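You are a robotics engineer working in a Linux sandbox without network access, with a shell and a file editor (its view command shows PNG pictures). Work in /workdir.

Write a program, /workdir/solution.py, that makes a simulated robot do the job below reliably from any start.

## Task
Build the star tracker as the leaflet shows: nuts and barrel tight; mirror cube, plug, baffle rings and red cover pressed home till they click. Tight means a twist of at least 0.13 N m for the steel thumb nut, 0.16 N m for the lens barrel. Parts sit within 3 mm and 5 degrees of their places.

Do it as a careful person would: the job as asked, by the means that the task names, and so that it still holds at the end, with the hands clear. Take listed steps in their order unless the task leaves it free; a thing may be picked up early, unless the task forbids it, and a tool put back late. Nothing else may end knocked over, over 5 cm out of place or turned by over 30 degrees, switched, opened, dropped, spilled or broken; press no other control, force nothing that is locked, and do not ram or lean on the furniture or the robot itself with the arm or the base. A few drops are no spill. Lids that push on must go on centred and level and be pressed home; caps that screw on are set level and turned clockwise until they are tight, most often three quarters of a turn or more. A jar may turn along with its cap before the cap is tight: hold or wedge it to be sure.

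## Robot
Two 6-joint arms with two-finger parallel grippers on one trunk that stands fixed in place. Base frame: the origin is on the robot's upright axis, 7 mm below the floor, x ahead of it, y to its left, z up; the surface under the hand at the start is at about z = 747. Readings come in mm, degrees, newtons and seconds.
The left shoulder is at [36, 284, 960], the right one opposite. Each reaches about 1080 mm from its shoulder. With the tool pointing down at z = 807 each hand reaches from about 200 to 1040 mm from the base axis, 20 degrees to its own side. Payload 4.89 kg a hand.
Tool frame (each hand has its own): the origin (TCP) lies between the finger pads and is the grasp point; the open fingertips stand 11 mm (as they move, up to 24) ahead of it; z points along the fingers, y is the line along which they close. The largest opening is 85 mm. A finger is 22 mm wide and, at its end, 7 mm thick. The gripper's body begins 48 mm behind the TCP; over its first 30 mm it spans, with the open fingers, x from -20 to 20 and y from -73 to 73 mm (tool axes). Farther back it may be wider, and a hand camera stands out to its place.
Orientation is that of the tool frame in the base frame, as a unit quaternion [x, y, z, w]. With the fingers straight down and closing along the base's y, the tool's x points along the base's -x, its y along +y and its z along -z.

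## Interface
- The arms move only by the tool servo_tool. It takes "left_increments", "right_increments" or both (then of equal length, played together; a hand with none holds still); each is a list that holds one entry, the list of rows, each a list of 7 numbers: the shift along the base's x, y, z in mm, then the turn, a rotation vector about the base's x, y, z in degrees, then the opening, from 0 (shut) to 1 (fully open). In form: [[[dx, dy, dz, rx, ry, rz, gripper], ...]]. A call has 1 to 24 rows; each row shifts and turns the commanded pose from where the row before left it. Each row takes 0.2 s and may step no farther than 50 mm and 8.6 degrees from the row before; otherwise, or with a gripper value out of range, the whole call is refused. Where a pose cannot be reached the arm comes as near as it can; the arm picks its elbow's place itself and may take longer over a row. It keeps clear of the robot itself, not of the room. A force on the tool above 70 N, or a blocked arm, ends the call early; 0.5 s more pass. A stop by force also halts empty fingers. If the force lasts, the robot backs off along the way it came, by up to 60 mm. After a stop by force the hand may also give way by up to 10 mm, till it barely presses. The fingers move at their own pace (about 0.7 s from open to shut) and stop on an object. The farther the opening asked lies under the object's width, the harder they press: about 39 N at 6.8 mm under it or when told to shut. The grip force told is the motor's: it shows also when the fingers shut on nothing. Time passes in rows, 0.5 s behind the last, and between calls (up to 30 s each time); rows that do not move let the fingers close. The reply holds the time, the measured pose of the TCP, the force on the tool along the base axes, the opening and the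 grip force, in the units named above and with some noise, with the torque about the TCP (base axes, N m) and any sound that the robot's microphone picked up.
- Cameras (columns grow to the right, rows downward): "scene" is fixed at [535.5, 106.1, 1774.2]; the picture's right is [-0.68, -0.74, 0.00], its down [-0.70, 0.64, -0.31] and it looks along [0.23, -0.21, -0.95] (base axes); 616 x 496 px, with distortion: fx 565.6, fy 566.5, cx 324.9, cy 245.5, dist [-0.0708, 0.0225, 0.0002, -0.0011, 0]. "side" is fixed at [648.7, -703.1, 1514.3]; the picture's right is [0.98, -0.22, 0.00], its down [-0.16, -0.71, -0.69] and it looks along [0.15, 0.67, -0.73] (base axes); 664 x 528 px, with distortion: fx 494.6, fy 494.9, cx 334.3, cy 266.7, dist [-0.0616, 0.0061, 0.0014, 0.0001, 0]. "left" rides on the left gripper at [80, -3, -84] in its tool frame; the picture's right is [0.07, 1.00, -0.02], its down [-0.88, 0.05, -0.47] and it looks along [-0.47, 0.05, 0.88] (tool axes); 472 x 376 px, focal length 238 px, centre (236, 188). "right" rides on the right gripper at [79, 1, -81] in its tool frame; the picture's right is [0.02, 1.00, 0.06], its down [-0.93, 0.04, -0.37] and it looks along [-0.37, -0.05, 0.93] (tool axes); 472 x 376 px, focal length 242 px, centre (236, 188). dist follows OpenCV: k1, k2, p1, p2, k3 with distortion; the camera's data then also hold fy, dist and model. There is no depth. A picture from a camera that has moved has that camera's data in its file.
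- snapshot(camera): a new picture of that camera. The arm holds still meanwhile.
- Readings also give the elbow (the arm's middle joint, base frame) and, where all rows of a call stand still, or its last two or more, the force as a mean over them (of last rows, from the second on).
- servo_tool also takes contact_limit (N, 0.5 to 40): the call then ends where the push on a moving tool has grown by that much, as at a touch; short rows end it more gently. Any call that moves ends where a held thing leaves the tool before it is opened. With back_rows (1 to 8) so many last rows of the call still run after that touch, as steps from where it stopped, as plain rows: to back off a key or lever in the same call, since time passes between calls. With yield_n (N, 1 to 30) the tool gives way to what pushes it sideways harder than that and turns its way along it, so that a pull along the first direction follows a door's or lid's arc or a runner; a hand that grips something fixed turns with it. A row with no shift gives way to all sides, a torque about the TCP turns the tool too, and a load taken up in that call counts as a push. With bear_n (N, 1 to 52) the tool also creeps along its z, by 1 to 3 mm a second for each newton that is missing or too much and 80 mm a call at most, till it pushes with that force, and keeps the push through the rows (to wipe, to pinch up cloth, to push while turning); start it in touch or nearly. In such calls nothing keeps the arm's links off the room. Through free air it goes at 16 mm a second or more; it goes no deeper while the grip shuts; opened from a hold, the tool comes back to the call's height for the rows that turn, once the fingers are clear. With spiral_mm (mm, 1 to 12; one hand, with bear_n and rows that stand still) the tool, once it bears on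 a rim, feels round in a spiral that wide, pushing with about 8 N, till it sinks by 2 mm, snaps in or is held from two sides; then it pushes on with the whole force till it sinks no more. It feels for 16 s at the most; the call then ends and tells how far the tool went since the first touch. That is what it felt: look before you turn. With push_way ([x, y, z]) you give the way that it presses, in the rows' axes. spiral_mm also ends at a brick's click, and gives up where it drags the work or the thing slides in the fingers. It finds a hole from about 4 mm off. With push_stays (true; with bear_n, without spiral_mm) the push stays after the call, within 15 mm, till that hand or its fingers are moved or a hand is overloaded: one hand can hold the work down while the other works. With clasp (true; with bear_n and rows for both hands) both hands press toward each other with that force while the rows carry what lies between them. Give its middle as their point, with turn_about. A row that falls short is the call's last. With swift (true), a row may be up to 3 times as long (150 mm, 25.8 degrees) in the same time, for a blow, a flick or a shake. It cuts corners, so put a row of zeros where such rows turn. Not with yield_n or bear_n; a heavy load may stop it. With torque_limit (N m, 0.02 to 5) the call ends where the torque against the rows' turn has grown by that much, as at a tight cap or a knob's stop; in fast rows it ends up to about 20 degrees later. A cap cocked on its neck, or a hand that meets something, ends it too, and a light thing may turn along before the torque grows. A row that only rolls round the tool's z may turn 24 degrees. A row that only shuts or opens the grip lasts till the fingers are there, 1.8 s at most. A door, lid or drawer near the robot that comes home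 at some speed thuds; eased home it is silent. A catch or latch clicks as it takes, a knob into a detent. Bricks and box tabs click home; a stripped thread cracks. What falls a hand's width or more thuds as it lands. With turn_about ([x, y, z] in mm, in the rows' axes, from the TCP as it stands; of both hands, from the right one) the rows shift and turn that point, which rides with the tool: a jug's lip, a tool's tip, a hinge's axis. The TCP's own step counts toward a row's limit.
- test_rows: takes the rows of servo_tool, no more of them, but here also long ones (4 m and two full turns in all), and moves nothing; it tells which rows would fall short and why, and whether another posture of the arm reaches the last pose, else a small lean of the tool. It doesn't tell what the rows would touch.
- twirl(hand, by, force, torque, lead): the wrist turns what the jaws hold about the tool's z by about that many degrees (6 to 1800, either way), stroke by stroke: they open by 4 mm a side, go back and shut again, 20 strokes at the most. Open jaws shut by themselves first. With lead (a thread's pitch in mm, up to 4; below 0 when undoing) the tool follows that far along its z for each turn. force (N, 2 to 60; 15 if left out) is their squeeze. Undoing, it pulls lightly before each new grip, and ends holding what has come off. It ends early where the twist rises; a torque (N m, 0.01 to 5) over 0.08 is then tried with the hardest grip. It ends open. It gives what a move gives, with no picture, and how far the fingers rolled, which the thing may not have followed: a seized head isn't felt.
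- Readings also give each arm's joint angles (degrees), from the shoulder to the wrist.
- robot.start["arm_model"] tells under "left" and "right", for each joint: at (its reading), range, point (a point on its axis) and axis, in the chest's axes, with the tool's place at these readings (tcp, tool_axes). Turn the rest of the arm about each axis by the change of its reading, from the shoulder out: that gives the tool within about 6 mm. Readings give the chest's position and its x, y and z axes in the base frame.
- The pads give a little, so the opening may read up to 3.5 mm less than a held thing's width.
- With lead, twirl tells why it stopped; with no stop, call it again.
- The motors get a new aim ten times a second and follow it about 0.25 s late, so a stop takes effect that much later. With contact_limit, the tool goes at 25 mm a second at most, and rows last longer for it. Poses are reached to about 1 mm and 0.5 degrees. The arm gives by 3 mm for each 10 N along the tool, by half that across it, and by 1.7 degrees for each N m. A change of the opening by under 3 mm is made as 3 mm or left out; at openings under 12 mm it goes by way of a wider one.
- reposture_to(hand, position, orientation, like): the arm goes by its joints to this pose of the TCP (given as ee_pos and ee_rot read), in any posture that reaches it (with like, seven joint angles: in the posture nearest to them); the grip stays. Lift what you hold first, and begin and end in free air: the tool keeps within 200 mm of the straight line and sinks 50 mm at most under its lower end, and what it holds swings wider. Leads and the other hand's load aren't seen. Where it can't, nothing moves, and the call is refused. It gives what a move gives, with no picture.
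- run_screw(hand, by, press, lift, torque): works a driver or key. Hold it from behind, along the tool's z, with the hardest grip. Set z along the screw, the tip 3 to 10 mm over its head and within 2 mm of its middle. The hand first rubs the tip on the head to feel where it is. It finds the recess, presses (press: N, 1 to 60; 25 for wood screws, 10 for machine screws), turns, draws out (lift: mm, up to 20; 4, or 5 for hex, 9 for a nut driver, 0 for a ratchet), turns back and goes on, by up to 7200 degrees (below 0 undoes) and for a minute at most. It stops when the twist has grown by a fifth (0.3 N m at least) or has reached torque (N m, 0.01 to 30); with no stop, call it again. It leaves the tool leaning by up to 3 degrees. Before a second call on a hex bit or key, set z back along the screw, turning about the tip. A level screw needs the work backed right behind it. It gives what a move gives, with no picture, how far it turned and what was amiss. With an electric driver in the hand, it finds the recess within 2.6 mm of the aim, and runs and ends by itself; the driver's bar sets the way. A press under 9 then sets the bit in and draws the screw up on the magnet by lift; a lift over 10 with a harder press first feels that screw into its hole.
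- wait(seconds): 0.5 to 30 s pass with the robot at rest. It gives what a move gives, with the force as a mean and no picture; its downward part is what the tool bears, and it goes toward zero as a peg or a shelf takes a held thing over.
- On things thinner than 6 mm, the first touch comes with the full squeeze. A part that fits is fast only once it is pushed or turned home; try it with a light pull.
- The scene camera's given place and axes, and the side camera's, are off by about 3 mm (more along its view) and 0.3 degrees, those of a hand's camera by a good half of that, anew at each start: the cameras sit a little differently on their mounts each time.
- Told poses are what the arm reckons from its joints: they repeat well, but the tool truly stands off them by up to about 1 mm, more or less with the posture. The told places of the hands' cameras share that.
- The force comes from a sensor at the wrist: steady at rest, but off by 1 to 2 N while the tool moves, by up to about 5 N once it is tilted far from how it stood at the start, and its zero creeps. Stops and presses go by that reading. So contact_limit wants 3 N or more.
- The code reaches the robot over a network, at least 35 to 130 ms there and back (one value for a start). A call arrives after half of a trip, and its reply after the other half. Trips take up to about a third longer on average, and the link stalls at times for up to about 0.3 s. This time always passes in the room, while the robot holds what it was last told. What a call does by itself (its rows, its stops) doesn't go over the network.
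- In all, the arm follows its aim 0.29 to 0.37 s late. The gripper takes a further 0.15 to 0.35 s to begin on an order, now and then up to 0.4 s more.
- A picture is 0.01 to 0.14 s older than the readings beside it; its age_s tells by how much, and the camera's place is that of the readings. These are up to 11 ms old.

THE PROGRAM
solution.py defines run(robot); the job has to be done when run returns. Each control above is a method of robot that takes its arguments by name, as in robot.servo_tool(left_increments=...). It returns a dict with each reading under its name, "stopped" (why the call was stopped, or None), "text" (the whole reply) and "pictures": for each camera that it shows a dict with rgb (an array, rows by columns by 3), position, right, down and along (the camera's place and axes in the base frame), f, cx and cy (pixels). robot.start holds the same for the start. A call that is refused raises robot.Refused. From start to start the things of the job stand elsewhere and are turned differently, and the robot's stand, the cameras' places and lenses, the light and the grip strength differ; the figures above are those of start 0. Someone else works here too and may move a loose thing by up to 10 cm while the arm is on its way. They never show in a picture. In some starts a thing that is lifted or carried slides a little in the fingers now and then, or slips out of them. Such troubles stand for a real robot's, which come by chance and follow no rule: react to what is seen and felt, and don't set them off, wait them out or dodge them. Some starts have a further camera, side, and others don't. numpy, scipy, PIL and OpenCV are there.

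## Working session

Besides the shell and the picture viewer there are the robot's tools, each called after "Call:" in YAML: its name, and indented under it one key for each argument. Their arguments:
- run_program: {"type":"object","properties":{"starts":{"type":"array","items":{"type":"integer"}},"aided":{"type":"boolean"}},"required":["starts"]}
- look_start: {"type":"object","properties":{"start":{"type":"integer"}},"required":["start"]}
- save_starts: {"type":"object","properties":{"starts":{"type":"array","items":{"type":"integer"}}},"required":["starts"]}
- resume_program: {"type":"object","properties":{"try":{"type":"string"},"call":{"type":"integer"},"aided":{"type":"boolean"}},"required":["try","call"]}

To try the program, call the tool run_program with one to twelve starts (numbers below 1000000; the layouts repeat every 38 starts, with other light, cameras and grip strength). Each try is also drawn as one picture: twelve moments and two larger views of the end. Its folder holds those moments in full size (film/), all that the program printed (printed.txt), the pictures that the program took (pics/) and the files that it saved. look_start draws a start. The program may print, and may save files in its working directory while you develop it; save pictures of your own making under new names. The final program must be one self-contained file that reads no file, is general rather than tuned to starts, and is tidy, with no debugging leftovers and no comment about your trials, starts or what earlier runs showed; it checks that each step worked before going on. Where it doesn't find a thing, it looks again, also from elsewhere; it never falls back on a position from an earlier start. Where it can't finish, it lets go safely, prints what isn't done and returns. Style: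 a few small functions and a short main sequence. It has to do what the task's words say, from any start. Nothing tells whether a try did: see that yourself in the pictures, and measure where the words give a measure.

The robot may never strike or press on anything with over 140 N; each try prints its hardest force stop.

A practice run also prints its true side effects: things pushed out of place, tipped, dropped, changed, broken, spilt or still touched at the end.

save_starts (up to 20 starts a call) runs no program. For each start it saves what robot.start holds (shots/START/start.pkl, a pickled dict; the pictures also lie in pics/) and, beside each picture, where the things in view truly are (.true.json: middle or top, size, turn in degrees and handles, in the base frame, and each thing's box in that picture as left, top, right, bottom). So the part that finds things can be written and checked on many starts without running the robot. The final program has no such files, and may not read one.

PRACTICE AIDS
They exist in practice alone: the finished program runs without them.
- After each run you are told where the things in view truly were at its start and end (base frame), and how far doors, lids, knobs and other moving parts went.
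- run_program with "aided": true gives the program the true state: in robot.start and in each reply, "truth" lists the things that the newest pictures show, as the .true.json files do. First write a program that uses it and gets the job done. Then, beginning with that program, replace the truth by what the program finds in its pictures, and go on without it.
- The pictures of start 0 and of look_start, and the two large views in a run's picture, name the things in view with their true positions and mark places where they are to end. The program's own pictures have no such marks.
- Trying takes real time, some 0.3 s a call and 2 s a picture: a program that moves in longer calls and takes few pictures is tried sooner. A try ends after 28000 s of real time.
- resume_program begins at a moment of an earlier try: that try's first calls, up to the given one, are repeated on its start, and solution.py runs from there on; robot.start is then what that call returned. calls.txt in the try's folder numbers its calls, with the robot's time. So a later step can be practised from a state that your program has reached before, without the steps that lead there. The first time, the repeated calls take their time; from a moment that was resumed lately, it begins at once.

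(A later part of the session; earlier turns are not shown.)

Call:
run_program:
  starts: [29,30,32,33,35,36]

```text
start 29: the program ran to its end; ended at 1251 s after 595 calls; force stops 0; side effects: none; picture: runs/019_start29/film.png
truly, at the start (base frame, mm): tracker housing middle [691.0, 61.0, 766.0], turned -131.0 degrees; detector board middle [862.0, 245.0, 745.0], turned 88.0 degrees; lens mount middle [880.0, 392.0, 748.0], turned -96.0 degrees; purple lens cell middle [790.0, 246.0, 746.0], turned 140.0 degrees; green lens cell middle [789.0, 437.0, 746.0], turned 76.0 degrees; blue lens cell middle [770.0, 314.0, 746.0], turned -82.0 degrees; red lens cell middle [807.0, 358.0, 746.0], turned -141.0 degrees; steel thumb nut middle [712.0, 276.0, 748.0], turned -169.0 degrees; steel thumb nut middle [690.0, 320.0, 748.0], turned 97.0 degrees; lens barrel middle [774.0, -81.0, 768.0], turned -28.0 degrees; smallest baffle ring middle [752.0, -153.0, 749.0], turned 158.0 degrees; small baffle ring middle [910.0, -103.0, 749.0], turned -91.0 degrees; large baffle ring middle [858.0, -181.0, 749.0], turned -63.0 degrees; largest baffle ring middle [716.0, -241.0, 749.0], turned 145.0 degrees; baffle cover middle [836.0, -272.0, 746.0], turned 48.0 degrees; mirror cube middle [715.0, 353.0, 747.0], turned 83.0 degrees
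truly, at the end (base frame, mm): tracker housing middle [717.0, 50.0, 766.0], turned 180.0 degrees; detector board middle [717.0, 51.0, 774.0], turned 0.0 degrees; lens mount middle [717.0, 50.0, 782.0], turned 180.0 degrees; purple lens cell middle [717.0, 50.0, 794.0], turned 171.0 degrees; green lens cell middle [707.0, 162.0, 742.0], turned 36.0 degrees; blue lens cell middle [708.0, 201.0, 742.0], turned -72.0 degrees; red lens cell middle [814.0, 146.0, 742.0], turned 50.0 degrees; steel thumb nut middle [681.0, 50.0, 792.0], turned 78.0 degrees; steel thumb nut middle [753.0, 50.0, 792.0], turned -35.0 degrees; lens barrel middle [750.0, 123.0, 756.0], turned 69.0 degrees; smallest baffle ring middle [752.0, -154.0, 749.0], turned 158.0 degrees; small baffle ring middle [910.0, -103.0, 749.0], turned -91.0 degrees; large baffle ring middle [858.0, -181.0, 749.0], turned -63.0 degrees; largest baffle ring middle [716.0, -241.0, 749.0], turned 145.0 degrees; baffle cover middle [836.0, -272.0, 746.0], turned 48.0 degrees; mirror cube middle [781.0, 50.0, 771.0], turned 90.0 degrees
DROP lens mount | DROP plug | DROP purple lens cell | DROP green lens cell | DROP lens barrel | lens barrel did not go in | lens barrel did not go in | lens barrel sits askew in the fingers | lens barrel did not go in | lens barrel did not go in | lens barrel did not go in | lens barrel is not where it seemed to be | Not done: lens barrel, smallest baffle ring, small baffle ring, large baffle ring, largest baffle ring, red cover |

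start 30: the program ran to its end; ended at 1280 s after 624 calls; force stops 0; side effects: none; picture: runs/019_start30/film.png
truly, at the start (base frame, mm): tracker housing middle [730.0, -8.0, 772.0], turned -43.0 degrees; detector board middle [847.0, 180.0, 751.0], turned 57.0 degrees; lens mount middle [789.0, 290.0, 754.0], turned -79.0 degrees; purple lens cell middle [722.0, 332.0, 752.0], turned -170.0 degrees; green lens cell middle [723.0, 265.0, 752.0], turned -123.0 degrees; blue lens cell middle [778.0, 152.0, 752.0], turned -105.0 degrees; red lens cell middle [751.0, 212.0, 752.0], turned 108.0 degrees; steel thumb nut middle [684.0, 136.0, 753.0], turned 15.0 degrees; steel thumb nut middle [673.0, 167.0, 753.0], turned 96.0 degrees; lens barrel middle [736.0, -225.0, 774.0], turned 87.0 degrees; smallest baffle ring middle [757.0, -327.0, 755.0], turned -125.0 degrees; small baffle ring middle [902.0, -366.0, 755.0], turned 44.0 degrees; large baffle ring middle [776.0, -392.0, 755.0], turned -30.0 degrees; largest baffle ring middle [869.0, -292.0, 755.0], turned 30.0 degrees; baffle cover middle [885.0, -206.0, 752.0], turned 23.0 degrees; mirror cube middle [643.0, 256.0, 753.0], turned 11.0 degrees
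truly, at the end (base frame, mm): tracker housing middle [753.0, -4.0, 772.0], turned 174.0 degrees; detector board middle [753.0, -3.0, 781.0], turned -6.0 degrees; lens mount middle [753.0, -4.0, 789.0], turned -6.0 degrees; purple lens cell middle [753.0, -4.0, 802.0], turned -133.0 degrees; green lens cell middle [753.0, -4.0, 812.0], turned -132.0 degrees; blue lens cell middle [753.0, -5.0, 823.0], turned -51.0 degrees; red lens cell middle [754.0, -5.0, 834.0], turned 103.0 degrees; steel thumb nut middle [790.0, -8.0, 800.0], turned -93.0 degrees; steel thumb nut middle [716.0, 0.0, 800.0], turned 54.0 degrees; lens barrel middle [753.0, -4.0, 822.0], turned -112.0 degrees; smallest baffle ring middle [753.0, -4.0, 857.0], turned -133.0 degrees; small baffle ring middle [753.0, -4.0, 873.0], turned 35.0 degrees; large baffle ring middle [753.0, -4.0, 889.0], turned -41.0 degrees; largest baffle ring middle [753.0, -4.0, 904.0], turned 24.0 degrees; baffle cover middle [753.0, -4.0, 917.0], turned 92.0 degrees; mirror cube middle [819.0, -11.0, 778.0], turned 84.0 degrees
DROP lens mount | DROP far thumb nut | fingers met something beside the far thumb nut | DROP large baffle ring | fingers met something beside the large baffle ring | fingers met something beside the large baffle ring | The star tracker is built. |

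start 32: the program ran to its end; ended at 1329 s after 663 calls; force stops 0; side effects: none; picture: runs/019_start32/film.png
truly, at the start (base frame, mm): tracker housing middle [764.0, 127.0, 773.0], turned -147.0 degrees; detector board middle [887.0, 393.0, 752.0], turned -176.0 degrees; lens mount middle [818.0, 498.0, 755.0], turned -46.0 degrees; purple lens cell middle [782.0, 428.0, 753.0], turned 41.0 degrees; green lens cell middle [826.0, 371.0, 753.0], turned 39.0 degrees; blue lens cell middle [870.0, 325.0, 753.0], turned -84.0 degrees; red lens cell middle [750.0, 483.0, 753.0], turned 135.0 degrees; steel thumb nut middle [773.0, 287.0, 755.0], turned 72.0 degrees; steel thumb nut middle [786.0, 321.0, 755.0], turned 2.0 degrees; lens barrel middle [793.0, -83.0, 775.0], turned 81.0 degrees; smallest baffle ring middle [1000.0, -213.0, 756.0], turned 93.0 degrees; small baffle ring middle [834.0, -187.0, 756.0], turned 137.0 degrees; large baffle ring middle [899.0, -41.0, 756.0], turned -91.0 degrees; largest baffle ring middle [875.0, -254.0, 756.0], turned 38.0 degrees; baffle cover middle [944.0, -130.0, 753.0], turned 98.0 degrees; mirror cube middle [715.0, 373.0, 754.0], turned -128.0 degrees
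truly, at the end (base frame, mm): tracker housing middle [784.0, 34.0, 773.0], turned -167.0 degrees; detector board middle [784.0, 34.0, 781.0], turned -167.0 degrees; lens mount middle [784.0, 33.0, 788.0], turned 13.0 degrees; purple lens cell middle [784.0, 33.0, 801.0], turned 34.0 degrees; green lens cell middle [784.0, 34.0, 811.0], turned 34.0 degrees; blue lens cell middle [784.0, 34.0, 821.0], turned -28.0 degrees; red lens cell middle [784.0, 34.0, 832.0], turned 168.0 degrees; steel thumb nut middle [749.0, 26.0, 799.0], turned -66.0 degrees; steel thumb nut middle [819.0, 42.0, 799.0], turned -153.0 degrees; lens barrel middle [784.0, 33.0, 820.0], turned 84.0 degrees; smallest baffle ring middle [784.0, 33.0, 854.0], turned 107.0 degrees; small baffle ring middle [784.0, 33.0, 869.0], turned 170.0 degrees; large baffle ring middle [784.0, 33.0, 884.0], turned -93.0 degrees; largest baffle ring middle [784.0, 33.0, 899.0], turned 50.0 degrees; baffle cover middle [784.0, 33.0, 912.0], turned 95.0 degrees; mirror cube middle [846.0, 48.0, 778.0], turned -167.0 degrees
DROP plug | DROP purple lens cell | DROP red lens cell | DROP lens barrel | DROP small baffle ring | The star tracker is built. |

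start 33: the program ran to its end; ended at 1528 s after 709 calls; force stops 0; side effects: none; picture: runs/019_start33/film.png
truly, at the start (base frame, mm): tracker housing middle [827.0, 12.0, 766.0], turned -95.0 degrees; detector board middle [956.0, 223.0, 745.0], turned -174.0 degrees; lens mount middle [992.0, 368.0, 748.0], turned -123.0 degrees; purple lens cell middle [908.0, 262.0, 746.0], turned -74.0 degrees; green lens cell middle [914.0, 410.0, 746.0], turned 83.0 degrees; blue lens cell middle [875.0, 219.0, 746.0], turned -124.0 degrees; red lens cell middle [909.0, 347.0, 746.0], turned -167.0 degrees; steel thumb nut middle [824.0, 244.0, 747.0], turned -17.0 degrees; steel thumb nut middle [832.0, 303.0, 747.0], turned -54.0 degrees; lens barrel middle [746.0, -164.0, 768.0], turned -148.0 degrees; smallest baffle ring middle [869.0, -141.0, 749.0], turned -155.0 degrees; small baffle ring middle [877.0, -325.0, 749.0], turned 37.0 degrees; large baffle ring middle [752.0, -260.0, 749.0], turned -64.0 degrees; largest baffle ring middle [842.0, -247.0, 749.0], turned 128.0 degrees; baffle cover middle [761.0, -342.0, 746.0], turned 142.0 degrees; mirror cube middle [821.0, 359.0, 747.0], turned -3.0 degrees
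truly, at the end (base frame, mm): tracker housing middle [770.0, -36.0, 766.0], turned 176.0 degrees; detector board middle [770.0, -36.0, 775.0], turned 176.0 degrees; lens mount middle [770.0, -36.0, 783.0], turned -4.0 degrees; purple lens cell middle [770.0, -36.0, 796.0], turned -77.0 degrees; green lens cell middle [770.0, -36.0, 806.0], turned 34.0 degrees; blue lens cell middle [771.0, -36.0, 817.0], turned -129.0 degrees; red lens cell middle [771.0, -35.0, 828.0], turned -147.0 degrees; steel thumb nut middle [733.0, -33.0, 794.0], turned -17.0 degrees; steel thumb nut middle [807.0, -38.0, 794.0], turned -54.0 degrees; lens barrel middle [770.0, -36.0, 816.0], turned -170.0 degrees; smallest baffle ring middle [770.0, -36.0, 851.0], turned -159.0 degrees; small baffle ring middle [770.0, -36.0, 866.0], turned 31.0 degrees; large baffle ring middle [770.0, -36.0, 882.0], turned -50.0 degrees; largest baffle ring middle [770.0, -36.0, 898.0], turned 142.0 degrees; baffle cover middle [770.0, -36.0, 911.0], turned 137.0 degrees; mirror cube middle [836.0, -40.0, 772.0], turned -4.0 degrees
plug is not where it seemed to be | DROP plug | fingers met something beside the plug | Trying again: no steady view of the plug | Trying again: no steady view of the plug | fingers missed the plug | fingers missed the plug | DROP red lens cell | DROP large baffle ring | DROP largest baffle ring | The star tracker is built. |

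start 35: the program ran to its end; ended at 1342 s after 626 calls; force stops 0; side effects: none; picture: runs/019_start35/film.png
truly, at the start (base frame, mm): tracker housing middle [718.0, 206.0, 765.0], turned 156.0 degrees; detector board middle [802.0, 392.0, 744.0], turned 9.0 degrees; lens mount middle [811.0, 534.0, 747.0], turned -96.0 degrees; purple lens cell middle [727.0, 503.0, 745.0], turned 30.0 degrees; green lens cell middle [747.0, 555.0, 745.0], turned 6.0 degrees; blue lens cell middle [720.0, 441.0, 745.0], turned 63.0 degrees; red lens cell middle [736.0, 354.0, 745.0], turned -63.0 degrees; steel thumb nut middle [672.0, 340.0, 746.0], turned -21.0 degrees; steel thumb nut middle [662.0, 425.0, 746.0], turned 98.0 degrees; lens barrel middle [840.0, 32.0, 767.0], turned -165.0 degrees; smallest baffle ring middle [992.0, -151.0, 748.0], turned -6.0 degrees; small baffle ring middle [954.0, 77.0, 748.0], turned -128.0 degrees; large baffle ring middle [973.0, -57.0, 748.0], turned -179.0 degrees; largest baffle ring middle [856.0, -144.0, 748.0], turned -68.0 degrees; baffle cover middle [874.0, -27.0, 745.0], turned 2.0 degrees; mirror cube middle [645.0, 474.0, 746.0], turned 83.0 degrees
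truly, at the end (base frame, mm): tracker housing middle [762.0, 163.0, 765.0], turned -166.0 degrees; detector board middle [763.0, 163.0, 774.0], turned 14.0 degrees; lens mount middle [763.0, 164.0, 781.0], turned 13.0 degrees; purple lens cell middle [763.0, 163.0, 794.0], turned 31.0 degrees; green lens cell middle [894.0, 190.0, 741.0], turned -3.0 degrees; blue lens cell middle [857.0, 163.0, 745.0], turned 52.0 degrees; red lens cell middle [871.0, 247.0, 741.0], turned -29.0 degrees; steel thumb nut middle [726.0, 155.0, 793.0], turned -35.0 degrees; steel thumb nut middle [798.0, 172.0, 793.0], turned -51.0 degrees; lens barrel middle [894.0, 190.0, 772.0], turned -88.0 degrees; smallest baffle ring middle [992.0, -151.0, 748.0], turned -6.0 degrees; small baffle ring middle [954.0, 77.0, 748.0], turned -128.0 degrees; large baffle ring middle [973.0, -57.0, 748.0], turned -179.0 degrees; largest baffle ring middle [856.0, -144.0, 748.0], turned -68.0 degrees; baffle cover middle [874.0, -27.0, 745.0], turned 2.0 degrees; mirror cube middle [826.0, 179.0, 771.0], turned 104.0 degrees
DROP lens mount | DROP far thumb nut | far thumb nut is out of reach | DROP lens barrel | lens barrel did not go in | lens barrel did not go in | lens barrel did not go in | lens barrel sits askew in the fingers | lens barrel did not go in | lens barrel is not where it seemed to be | lens barrel did not go in | Not done: lens barrel, smallest baffle ring, small baffle ring, large baffle ring, largest baffle ring, red cover |

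start 36: the program ran to its end; ended at 1398 s after 620 calls; force stops 0; side effects: none; picture: runs/019_start36/film.png
truly, at the start (base frame, mm): tracker housing middle [889.0, -28.0, 767.0], turned -99.0 degrees; detector board middle [916.0, 203.0, 747.0], turned -162.0 degrees; lens mount middle [882.0, 317.0, 749.0], turned -74.0 degrees; purple lens cell middle [798.0, 241.0, 748.0], turned -154.0 degrees; green lens cell middle [857.0, 155.0, 748.0], turned 38.0 degrees; blue lens cell middle [775.0, 307.0, 748.0], turned -70.0 degrees; red lens cell middle [823.0, 196.0, 748.0], turned -144.0 degrees; steel thumb nut middle [788.0, 83.0, 749.0], turned -165.0 degrees; steel thumb nut middle [750.0, 155.0, 749.0], turned 111.0 degrees; lens barrel middle [800.0, -194.0, 769.0], turned 152.0 degrees; smallest baffle ring middle [878.0, -398.0, 750.0], turned 9.0 degrees; small baffle ring middle [800.0, -255.0, 750.0], turned 127.0 degrees; large baffle ring middle [952.0, -232.0, 750.0], turned -149.0 degrees; largest baffle ring middle [743.0, -323.0, 750.0], turned -35.0 degrees; baffle cover middle [926.0, -298.0, 748.0], turned 72.0 degrees; mirror cube middle [735.0, 204.0, 749.0], turned -33.0 degrees
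truly, at the end (base frame, mm): tracker housing middle [759.0, -24.0, 767.0], turned -179.0 degrees; detector board middle [759.0, -23.0, 776.0], turned -179.0 degrees; lens mount middle [760.0, -24.0, 783.0], turned 1.0 degrees; purple lens cell middle [760.0, -24.0, 795.0], turned -122.0 degrees; green lens cell middle [743.0, -142.0, 744.0], turned -114.0 degrees; blue lens cell middle [714.0, -86.0, 748.0], turned -112.0 degrees; red lens cell middle [656.0, -73.0, 753.0], turned -18.0 degrees; steel thumb nut middle [724.0, -24.0, 794.0], turned -165.0 degrees; steel thumb nut middle [795.0, -23.0, 794.0], turned 98.0 degrees; lens barrel middle [705.0, -124.0, 765.0], turned -8.0 degrees; smallest baffle ring middle [878.0, -398.0, 750.0], turned 9.0 degrees; small baffle ring middle [800.0, -255.0, 750.0], turned 127.0 degrees; large baffle ring middle [952.0, -232.0, 750.0], turned -149.0 degrees; largest baffle ring middle [743.0, -323.0, 750.0], turned -35.0 degrees; baffle cover middle [926.0, -298.0, 748.0], turned 72.0 degrees; mirror cube middle [823.0, -22.0, 773.0], turned 1.0 degrees
DROP lens mount | DROP plug | DROP green lens cell | DROP red lens cell | DROP lens barrel | lens barrel did not go in | lens barrel did not go in | lens barrel did not go in | lens barrel did not go in | lens barrel is not where it seemed to be | lens barrel did not go in | lens barrel did not go in | Not done: lens barrel, smallest baffle ring, small baffle ring, large baffle ring, largest baffle ring, red cover |
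```

```bash
cd /workdir && ls && wc -l src/*.py && cat mk.sh && cat src/a_motion.py src/b_models.py
```

```text
__pycache__
a.txt
b.txt
calls.py
cam.py
cmd.py
crop.py
dev.py
dims.py
dropdata.py
drops.py
drops2.py
ed.py
exp.py
exp0.py
exp_full.py
harness.py
inhand.pkl
logs.py
meas.py
mk.sh
pics
runs
shots
solution.py
src
src_017
start0
t1.py
t10.py
t11.pkl
t11.py
t12.py
t2.py
t3.py
t4.py
t5.py
t6.py
t7.py
t7old.py
t8.py
t9.py
tops.py
v
why.sh
  166 src/a_motion.py
  248 src/b_models.py
  302 src/c_vision.py
  213 src/d_bench.py
  288 src/e_handling.py
  234 src/f_fitting.py
 1451 total
#!/bin/bash
# usage: mk.sh [final | "python lines such as RESUME='/workdir/runs/x/state9.pkl'; UNTIL='plug'"]
cd /workdir
cat src/*.py > solution.py
if [ "$1" != final ]; then cat harness.py >> solution.py; echo "$1" >> solution.py; fi
python3 -m py_compile solution.py
"""Builds the star tracker with two arms, guided by the hand cameras and by touch."""
from collections import namedtuple
from itertools import product

import cv2
import numpy as np
from scipy import ndimage
from scipy.optimize import linear_sum_assignment
from scipy.spatial.transform import Rotation as Rot

UP = np.array([0.0, 0.0, 1.0])
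DOWN = Rot.from_quat([0, 1, 0, 0])
STILL = [0.0] * 6
FULL_OPENING = 85.0
ROUGH_TABLE, ROUGH_SCALE = 742.0, 0.96  # first guesses only; both are measured
SURE = 0.45  # the score from which a close view counts as showing a part
ATTEMPTS = 8
CRUISE = 105.0  # at this height over the table an empty hand clears any loose part
WRIST_ROOM = 95.0  # the wrist stays this far above the TCP, and so off the table
AROUND = np.array([[0, 0, 0], [4, 0, 0], [-4, 0, 0], [0, 4, 0], [0, -4, 0]], float)
WIDE_SPANS = (8, 6, 4, 3, 2, 1.5)  # how many pixels away an edge is looked for, round by round
GIVE = 0.45  # mm by which the commanded pose runs ahead of the tool for each newton of a press


class Trouble(Exception):
    """A step did not work."""


def wrap(angle, period=360.0):
    return (angle + period / 2) % period - period / 2


def turn(yaw):
    return Rot.from_euler("z", yaw, degrees=True)


def heading(yaw):
    return np.array([np.cos(np.radians(yaw)), np.sin(np.radians(yaw)), 0.0])


def slant(way):
    """The angle between a unit vector and the upright."""
    return float(np.degrees(np.arccos(np.clip(way[2], -1, 1))))


def level_distance(a, b):
    return np.linalg.norm((a - b)[..., :2], axis=-1)


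def tool(yaw, pitch=0.0):
    """Fingers down and camera behind the heading `yaw`; pitch swings the fingers forward."""
    return turn(yaw) * Rot.from_euler("y", -pitch, degrees=True) * DOWN


def tip_lead(opening):
    """How far the fingertips stand ahead of the TCP."""
    return float(np.interp(opening, [0, 17, 34, 51, 68, 85], [23.8, 24.1, 23.0, 20.9, 16.7, 11.0]))


class Arm:
    """One arm, moved by absolute poses."""

    def __init__(self, robot, name):
        self.robot, self.name, self.reply = robot, name, robot.start
        model = robot.start["arm_model"][name]
        joints = np.array(model["point"] + [model["tcp"]])
        self.shoulder = joints[0] + robot.start["chest position"]
        across = np.array(model["axis"][1])
        self.side_step = (joints[5] - joints[0]) @ across
        self.wrist, self.hand = np.abs(np.array(model["axis"][5:]) @ (joints[7] - joints[5]))
        links = np.diff(joints[2:5], axis=0)
        self.length = np.linalg.norm(links - np.outer(links @ across, across), axis=1).sum()
        self.opening, self.strain, self.heard = FULL_OPENING, np.zeros(3), ""

    pos = property(lambda self: np.array(self.reply[self.name + "_ee_pos"]))
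    rot = property(lambda self: Rot.from_quat(self.reply[self.name + "_ee_rot"]))
    force = property(lambda self: np.array(self.reply[self.name + "_ft_force"]))
    yaw = property(lambda self: self.lean_and_yaw(self.pos, self.rot)[3])
    width = property(lambda self: self.reply[self.name + "_grip_width"])

    def posture(self, pos, rot):
        """The arm's spare reach (mm), its bearing and the wrist's roll (degrees) at a pose."""
        x, _, z = rot.as_matrix().T
        wrist = pos - self.hand * z - self.shoulder
        bearing = np.degrees(np.arctan2(wrist[1], wrist[0])
                             - np.arcsin(self.side_step / np.hypot(*wrist[:2])))
        ahead = np.cross(z, heading(bearing + 90))
        ahead /= np.linalg.norm(ahead)
        end = wrist - self.wrist * ahead
        roll = np.degrees(np.arctan2(np.cross(ahead, x) @ z, -ahead @ x))
        spare = self.length - np.hypot(end @ heading(bearing), end[2])
        return spare if (end + self.shoulder - pos)[2] > WRIST_ROOM else -np.inf, bearing, roll

    def reaches(self, pos, rot, spare=8.0):
        room, _, roll = self.posture(np.asarray(pos, float), rot)
        return room >= spare and abs(roll) < 168

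    def lean_and_yaw(self, pos, rot):
        """Splits an orientation into a lean and a yaw within the wrist's range."""
        lean = Rot.align_vectors([rot.apply(UP)], [-UP])[0]
        yaw = (lean.inv() * rot * DOWN.inv()).as_rotvec(degrees=True)[2]
        bearing = self.posture(pos, rot)[1]
        return np.r_[lean.as_rotvec(degrees=True), bearing + wrap(yaw - bearing)]

    def poses_between(self, start, end, step, swing=8.0):
        """Evenly spaced poses that follow `start` and lead to `end`."""
        first, last = (np.r_[pos, self.lean_and_yaw(pos, rot)] for pos, rot in (start, end))
        change = last - first
        count = int(max(np.linalg.norm(change[:3]) / step, (np.linalg.norm(change[3:6]) + abs(change[6])) / swing))
        return [(way[:3], Rot.from_rotvec(way[3:6], degrees=True) * tool(way[6]))
                for way in np.linspace(first, last, count + 2)[1:]]

    def rows_through(self, goals, step):
        poses = [(self.pos, self.rot)]
        for goal in goals:
            poses += self.poses_between(poses[-1], goal, step, 8.3)
        return [[*(pos - start), *(rot * before.inv()).as_rotvec(degrees=True)]
                for (start, before), (pos, rot) in zip(poses, poses[1:])]

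    def play(self, rows, **options):
        """Plays rows at the present opening; gives the reason if they were stopped."""
        if np.any(rows) and self.strain.any():
            rows, self.strain = [[*-self.strain, 0, 0, 0]] + rows, np.zeros(3)
        rows = [[float(v) for v in row] + [min(1.0, self.opening / FULL_OPENING)] for row in rows]
        for i in range(0, len(rows), 24):
            try:
                self.reply = self.robot.servo_tool(**{self.name + "_increments": [rows[i:i + 24]]}, **options)
            except self.robot.Refused as refusal:
                raise Trouble(f"a move was refused: {refusal}") from None
            self.heard += str(self.reply.get("heard", ""))
            if self.reply["stopped"] or "out of reach" in self.reply["text"]:
                break
        return self.reply["stopped"]

    def follow(self, goals, step=40.0):
        stopped = self.play(self.rows_through(goals, step))
        if stopped or np.linalg.norm(self.pos - goals[-1][0]) > 15:
            raise Trouble(f"the {self.name} arm fell short: {stopped or 'out of reach'}")

    def move(self, pos, rot=None, step=40.0):
        self.follow([(pos, self.rot if rot is None else rot)], step)

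    def touch(self, shift, limit=4.0, step=3.0):
        """Goes gently until the tool meets something; tells whether it did."""
        return bool(self.play(self.rows_through([(self.pos + shift, self.rot)], step), contact_limit=limit))

    def press(self, force, way=-UP, shift=np.zeros(3), **options):
        """Pushes with a force along `way`, and keeps pushing until the next move."""
        self.strain = np.zeros(3)
        relaxed = self.play([[*shift, 0, 0, 0]] + [STILL] * 5, bear_n=force, push_way=[float(v) for v in way], **options)
        self.strain = (0 if relaxed or options else GIVE * force) * way

    def relax(self):
        """Takes back what is left of a press."""
        strain, self.strain = self.strain, np.zeros(3)
        if strain.any():
            self.play([[*-strain, 0, 0, 0]])

    def roll(self, angle, rate, **options):
        """Turns the upright tool anticlockwise, at most `rate` degrees a row."""
        count = int(abs(angle) / rate) + 1
        return self.play([[0, 0, 0, 0, 0, angle / count]] * count, **options)

    def jaws(self, opening):
        self.opening = float(opening)
        self.play([STILL])


# ---------------------------------------------------------------- shapes of the parts

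class Solid:
    """An upright cylinder (size: diameter) or box (size: two sides); with no height, an outline."""

    def __init__(self, size, low, high=None, at=(0, 0), colour=None, foot=False):
        self.round = np.isscalar(size)
        self.half = np.broadcast_to(size, 2) / 2
        self.low, self.high = low, low if high is None else high
        self.at, self.colour, self.foot, self.plan = np.array([*at, 0.0]), colour, foot, self
        self.radius = np.hypot(*at) + self.half[0] if self.round else np.linalg.norm(np.abs(at) + self.half)
        sides = np.array([heading(a) for a in np.arange(0, 360, 15 if self.round else 90)])
        extent = self.half[0] * 0.99 if self.round else np.abs(sides[:, :2]) @ self.half
        self.faces = np.vstack([sides, UP, -UP])
        self.limits = np.r_[sides @ self.at + extent, self.high, -self.low] - 0.1

    def moved(self, x, y, z):
        size = 2 * self.half[0] if self.round else 2 * self.half
        return Solid(size, self.low + z, self.high + z, self.at[:2] + [x, y],
                     self.colour if self.colour == "gold" else None, self.foot)

    def rim(self, gap):
        """Points round the outline at height zero, and the outline's direction at each."""
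        if self.round:
            a = np.linspace(0, 2 * np.pi, max(10, int(2 * np.pi * self.half[0] / gap)), endpoint=False)
            out = np.c_[np.cos(a), np.sin(a), 0 * a]
            return self.at + out * self.half[0], np.cross(UP, out)
        points, ways = [], []
        corners = self.corners()
        for a, b in zip(corners, np.roll(corners, -1, axis=0)):
            length = np.linalg.norm(b - a)
            points += list(np.linspace(a, b, max(4, int(length / gap)))[1:-1])
            ways += [(b - a) / length] * (len(points) - len(ways))
        return np.array(points), np.array(ways)

    def skin(self):
        """Points round the foot and the top."""
        return np.vstack([self.rim(8)[0] + height * UP for height in (self.low, self.high)])

    def gap_to(self, points):
        """The level distance from the outline, below zero inside it."""
        off = np.abs(points - self.at)[..., :2]
        return np.linalg.norm(off, axis=-1) - self.half[0] if self.round else (off - self.half).max(axis=-1)

    def corners(self):
        return self.at + np.array([[1, 1, 0], [-1, 1, 0], [-1, -1, 0], [1, -1, 0]]) * [*self.half, 0]

    def edges(self, eye, gap):
        points, ways = self.rim(gap)
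        found = [(points + self.high * UP, ways)] + self.foot * [(points + self.low * UP, ways)]
        posts = self.corners()
        if self.round:
            to_eye = (eye - self.at)[:2]
            spread = np.arccos(min(1.0, self.half[0] / np.hypot(*to_eye)))
            posts = [self.at + self.half[0] * heading(np.degrees(np.arctan2(*to_eye[::-1]) + side * spread))
                     for side in (-1, 1) if spread > 0.5]
        levels = np.arange(self.high - gap, self.low + gap / 2, -gap)
        found += [(post + np.outer(levels, UP), np.tile(UP, (len(levels), 1))) for post in posts]
        return np.vstack([p for p, _ in found]), np.vstack([w for _, w in found])

    def hides(self, points, eye):
        if self.high == self.low:
            return np.zeros(len(points), bool)
        rate = (eye - points) @ self.faces.T + 1e-9
        reach = (self.limits - points @ self.faces.T) / rate
        return np.where(rate < 0, reach, 0).max(axis=1) < np.where(rate > 0, reach, 1).min(axis=1)


class Bulk(Solid):
    """A solid that takes up room but shows no edges."""

    def edges(self, eye, gap):
        return np.zeros((0, 3)), np.zeros((0, 3))


class Rim(Solid):
    """A thin wall round an open inside."""

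    def gap_to(self, points):
        return np.abs(super().gap_to(points) + 2) - 2


class Lying(Solid):
    """A solid whose axis lies along x, `lift` above the ground."""

    def __init__(self, size, low, high, lift, colour=None):
        super().__init__(size, low, high, (lift, 0), foot=True)
        self.plan = Solid((high - low, 2 * self.half[1]), lift, at=((low + high) / 2, 0), colour=colour)

    def moved(self, x, y, z):
        """The room that it takes up there, turned to lie along y."""
        lift, radius = self.at[0] + z, self.half[0]
        return Bulk(2 * self.plan.half[::-1], lift - radius, lift + radius, (x, y + self.plan.at[0]))

    def skin(self):
        return super().skin()[:, ::-1]

    def edges(self, eye, gap):
        return tuple(a[:, ::-1] for a in super().edges(eye[::-1], gap))

    def hides(self, points, eye):
        return super().hides(points[:, ::-1], eye[::-1])


class Shape:
    """A part at its nominal size; it looks the same after a turn of `period` (0: any turn)."""

    def __init__(self, period, *solids):
        self.period, self.solids = period, solids
        self.faces = [solid.plan for solid in solids if solid.plan.colour]
        self.radius = max(solid.plan.radius for solid in solids)
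        self.tops = np.array([solid.skin()[:, 2].max() for solid in solids])
        self.skin = np.vstack([solid.skin() for solid in solids])

    def edges(self, eye, gap):
        found = [solid.edges(eye, gap) for solid in self.solids]
        points, ways = np.vstack([p for p, _ in found]), np.vstack([w for _, w in found])
        seen = ~self.hides(points, eye)
        return points[seen], ways[seen]

    def hides(self, points, eye):
        return np.any([solid.hides(points, eye) for solid in self.solids], axis=0)


class Body:
    """A shape at a place."""

    def __init__(self, shape, pos, rot, scale=1.0):
        self.shape, self.pos, self.rot, self.scale = shape, np.array(pos, float), rot, scale

    yaw = property(lambda self: float(np.degrees(np.arctan2(*self.rot.apply([1, 0, 0])[1::-1]))))
    lean = property(lambda self: slant(self.rot.apply(UP)))
    upright = property(lambda self: self.lean < 0.01)
    skin = property(lambda self: self.at(self.shape.skin))
    middle = property(lambda self: self.at((self.shape.skin.min(axis=0) + self.shape.skin.max(axis=0)) / 2))

    def at(self, local):
        return self.pos + self.scale * self.rot.apply(local)

    def local(self, points):
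        return self.rot.inv().apply(points - self.pos) / self.scale

    def hides(self, points, eye):
        return self.shape.hides(self.local(points), self.local(eye))

    def gaps(self, points):
        """For each solid and point: how far the point lies beside it, and how far above it."""
        local = self.local(points)
        beside = np.array([solid.plan.gap_to(local) for solid in self.shape.solids])
        return self.scale * beside, self.scale * (local[:, 2] - self.shape.tops[:, None])

    def carried(self, pos, rot):
        """This body, given in a frame, as seen from where that frame has the pose."""
        return Body(self.shape, pos + rot.apply(self.pos), rot * self.rot, self.scale)

    def relative_to(self, pos, rot):
        return self.carried(-rot.inv().apply(pos), rot.inv())

    def block(self):
        """An upright body that takes up at least the same room."""
        if self.lean < 5:
            return self
        size = 2 * level_distance(self.skin, self.middle).max()
        return Body(Shape(0, Bulk(size, 0, (self.skin - self.middle)[:, 2].max())), self.middle, turn(0))


def gripper_shape(opening):
    """The fingers and their links in the tool's frame, a little oversize."""
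    tip, solids = tip_lead(opening), [Solid((76, 80), -120, -58), Solid((42, 150), -120, -46)]
    for side in (-1, 1):
        solids += [Solid((25, 11), tip - 40, tip + 2, (0, side * (opening / 2 + 4))),
                   Solid((25, 16), tip - 40, tip - 12, (0, side * (opening / 2 + 8))),
                   Solid((42, 34), -60, tip - 36, (0, side * (opening / 2 + 13)))]
    return Shape(180, *solids)


def gripper_points(opening, closed_to=None):
    """Points on the underside of the fingers, links, body, wrist and camera, in the tool's frame."""
    half, tip = opening / 2, tip_lead(closed_to or opening)
    rings = [(11, (closed_to or opening) / 2 + 1, tip), (11, half + 7, tip), (11, half + 12, tip - 14),
             (20, half + 28, tip - 36), (20, 64 + half / 5, -36), (38, 20, -58), (45, 30, -150), (55, 40, -250)]
    points = [(x * i, y * j, z) for x, y, z in rings for i in (-1, -0.5, 0, 0.5, 1) for j in (-1, 1)]
    return np.array(points + [(x, y, -66) for x in (60, 85, 110) for y in (-25, 0, 25)], float)


def spigot(diameter, height, bore):
    return Solid(diameter, 0, height, foot=True), Solid(bore, 0)


def cell_shape(colour):
    return Shape(0, Solid(36.1, 6.1, 16.1, colour=colour, foot=True), Solid(30.3, 16.1), *spigot(27, 6, 22))


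def ring_shape(diameter):
    return Shape(0, Solid(diameter + 0.3, 7.8, 22.1, colour="steel", foot=True),
                 Solid(diameter - 6, 22.1, colour="any"), *spigot(diameter - 10.5, 7.7, diameter - 15))


def tray_shape(sides):
    return Shape(180, Rim(sides, TRAY_RIM))


# ---------------------------------------------------------------- the parts, in the leaflet's order

# The fingers close across `width`, their tips `tip` above the part's underside; the grip repeats every `period`.
Grip = namedtuple("Grip", "width tip period yaw x", defaults=(0, 0, 0))
# `seat` and `yaw` are in the housing's frame. A part enters its seat `entry` away from it,
# and stands `proud` of it until it is clicked in or screwed down to `twist`.
Part = namedtuple("Part", "name shape grips seat entry proud clicks twist yaw", defaults=(None, 0, 0, False, 0, 0))

TRAY_FLOOR, TRAY_RIM = 4.3, 12.5
HOUSING = Part("housing", Shape(
    360, Solid((169.2, 99.3), 0, 7.9, colour="any"), Solid((95.5, 55.8), 8, 40.2, colour="gold"),
    Solid((32, 23.4), 8, 30, (-63.8, 0), "gold"), Solid((45.4, 37.4), 40), Solid((8, 8), 30, 37.7, (-68, 0)),
    Bulk(5, 40, 66, (-38, 0)), Bulk(5, 40, 66, (38, 0))),
    [Grip(56, 21, 180)])
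BOARD = Part("detector board", Shape(
    180, Solid((44.3, 36.3), 0, 1.6, colour="green"), Solid((18.3, 18.3), 2, 14, colour="steel", foot=True),
    Solid((11.5, 11.5), 14.1, colour="any")),
    [Grip(18, 6.5, 90)], (0, 0, 35.2), 5)
MOUNT = Part("lens mount", Shape(
    180, Solid((96.2, 52.3), 0, 11.9, colour="gold"), Solid(35.8, 12, 20, colour="any"), Solid(29.2, 20),
    Solid(5.2, 11.9, at=(38, 0)), Solid(5.2, 11.9, at=(-38, 0))),
    [Grip(52, 2.5, 180), Grip(35.5, 13.5)], (0, 0, 40.2), 26)
NUT_SHAPE = Shape(0, Solid(17.2, 8.6, 19, colour="steel", foot=True), Solid(5, 19, colour="any"), *spigot(10, 8.6, 5))
NUTS = [Part(name + " thumb nut", NUT_SHAPE, [Grip(18, 11)], (x, 0, 52.2), 14, 6, twist=0.13)
        for name, x in (("far", -38), ("near", 38))]
PLUG = Part("plug", Shape(
    360, Lying(16.4, -13, 8, 8, "gold"), Lying((16, 16), 3.5, 8, 8), Lying(14, 8, 16.5, 8, "any"),
    Lying(4.2, 16.5, 23, 8, "any")),
    [Grip(16, 2.5, 360, 0, -2), Grip(16, 2.5, 360, 180, -2), Grip(37, 2.5, 180, 90, 5)],
    (24.4, -44.5, 16), 8, clicks=True, yaw=90)
CUBE = Part("mirror cube", Shape(90, Solid((18.4, 18.4), 0.5, 18.1, colour="mirror", foot=True)),
            [Grip(18, 9.5, 90)], (-68, 0, 30), 8, 1.5, clicks=True)
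CELLS = [Part(colour + " lens cell", cell_shape(colour), [Grip(36, 7.5)], (0, 0, 54.6 + 11 * i), 6)
         for i, colour in enumerate(("purple", "green", "blue", "red"))]
BARREL = Part("lens barrel", Shape(0, Solid(44.7, 0, 62.1, colour="black", foot=True), Solid(37.5, 62, colour="any")),
              [Grip(45, 42)], (0, 0, 52.6), 51, 4, twist=0.16)
RINGS = [Part(size + " baffle ring", ring_shape(45 + 4 * i), [Grip(45 + 4 * i, 9.5)], (0, 0, 108.6 + 16 * i), 6, 1.5, True)
         for i, size in enumerate(("smallest", "small", "large", "largest"))]
COVER = Part("red cover", Shape(0, Solid(57, 6.3, 15, colour="red", foot=True), *spigot(50.5, 6.3, 46.5)),
             [Grip(57, 7.5)], (0, 0, 172.8), 6, 1.5, clicks=True)

STEPS = [BOARD, MOUNT, *NUTS, PLUG, CUBE, *CELLS, BARREL, *RINGS, COVER]
# Parts that may be taken for each other; those easiest to recognise come first.
FAMILIES = [[HOUSING], [MOUNT], [COVER], RINGS, [BOARD], CELLS, [BARREL], [PLUG], NUTS, [CUBE]]
```

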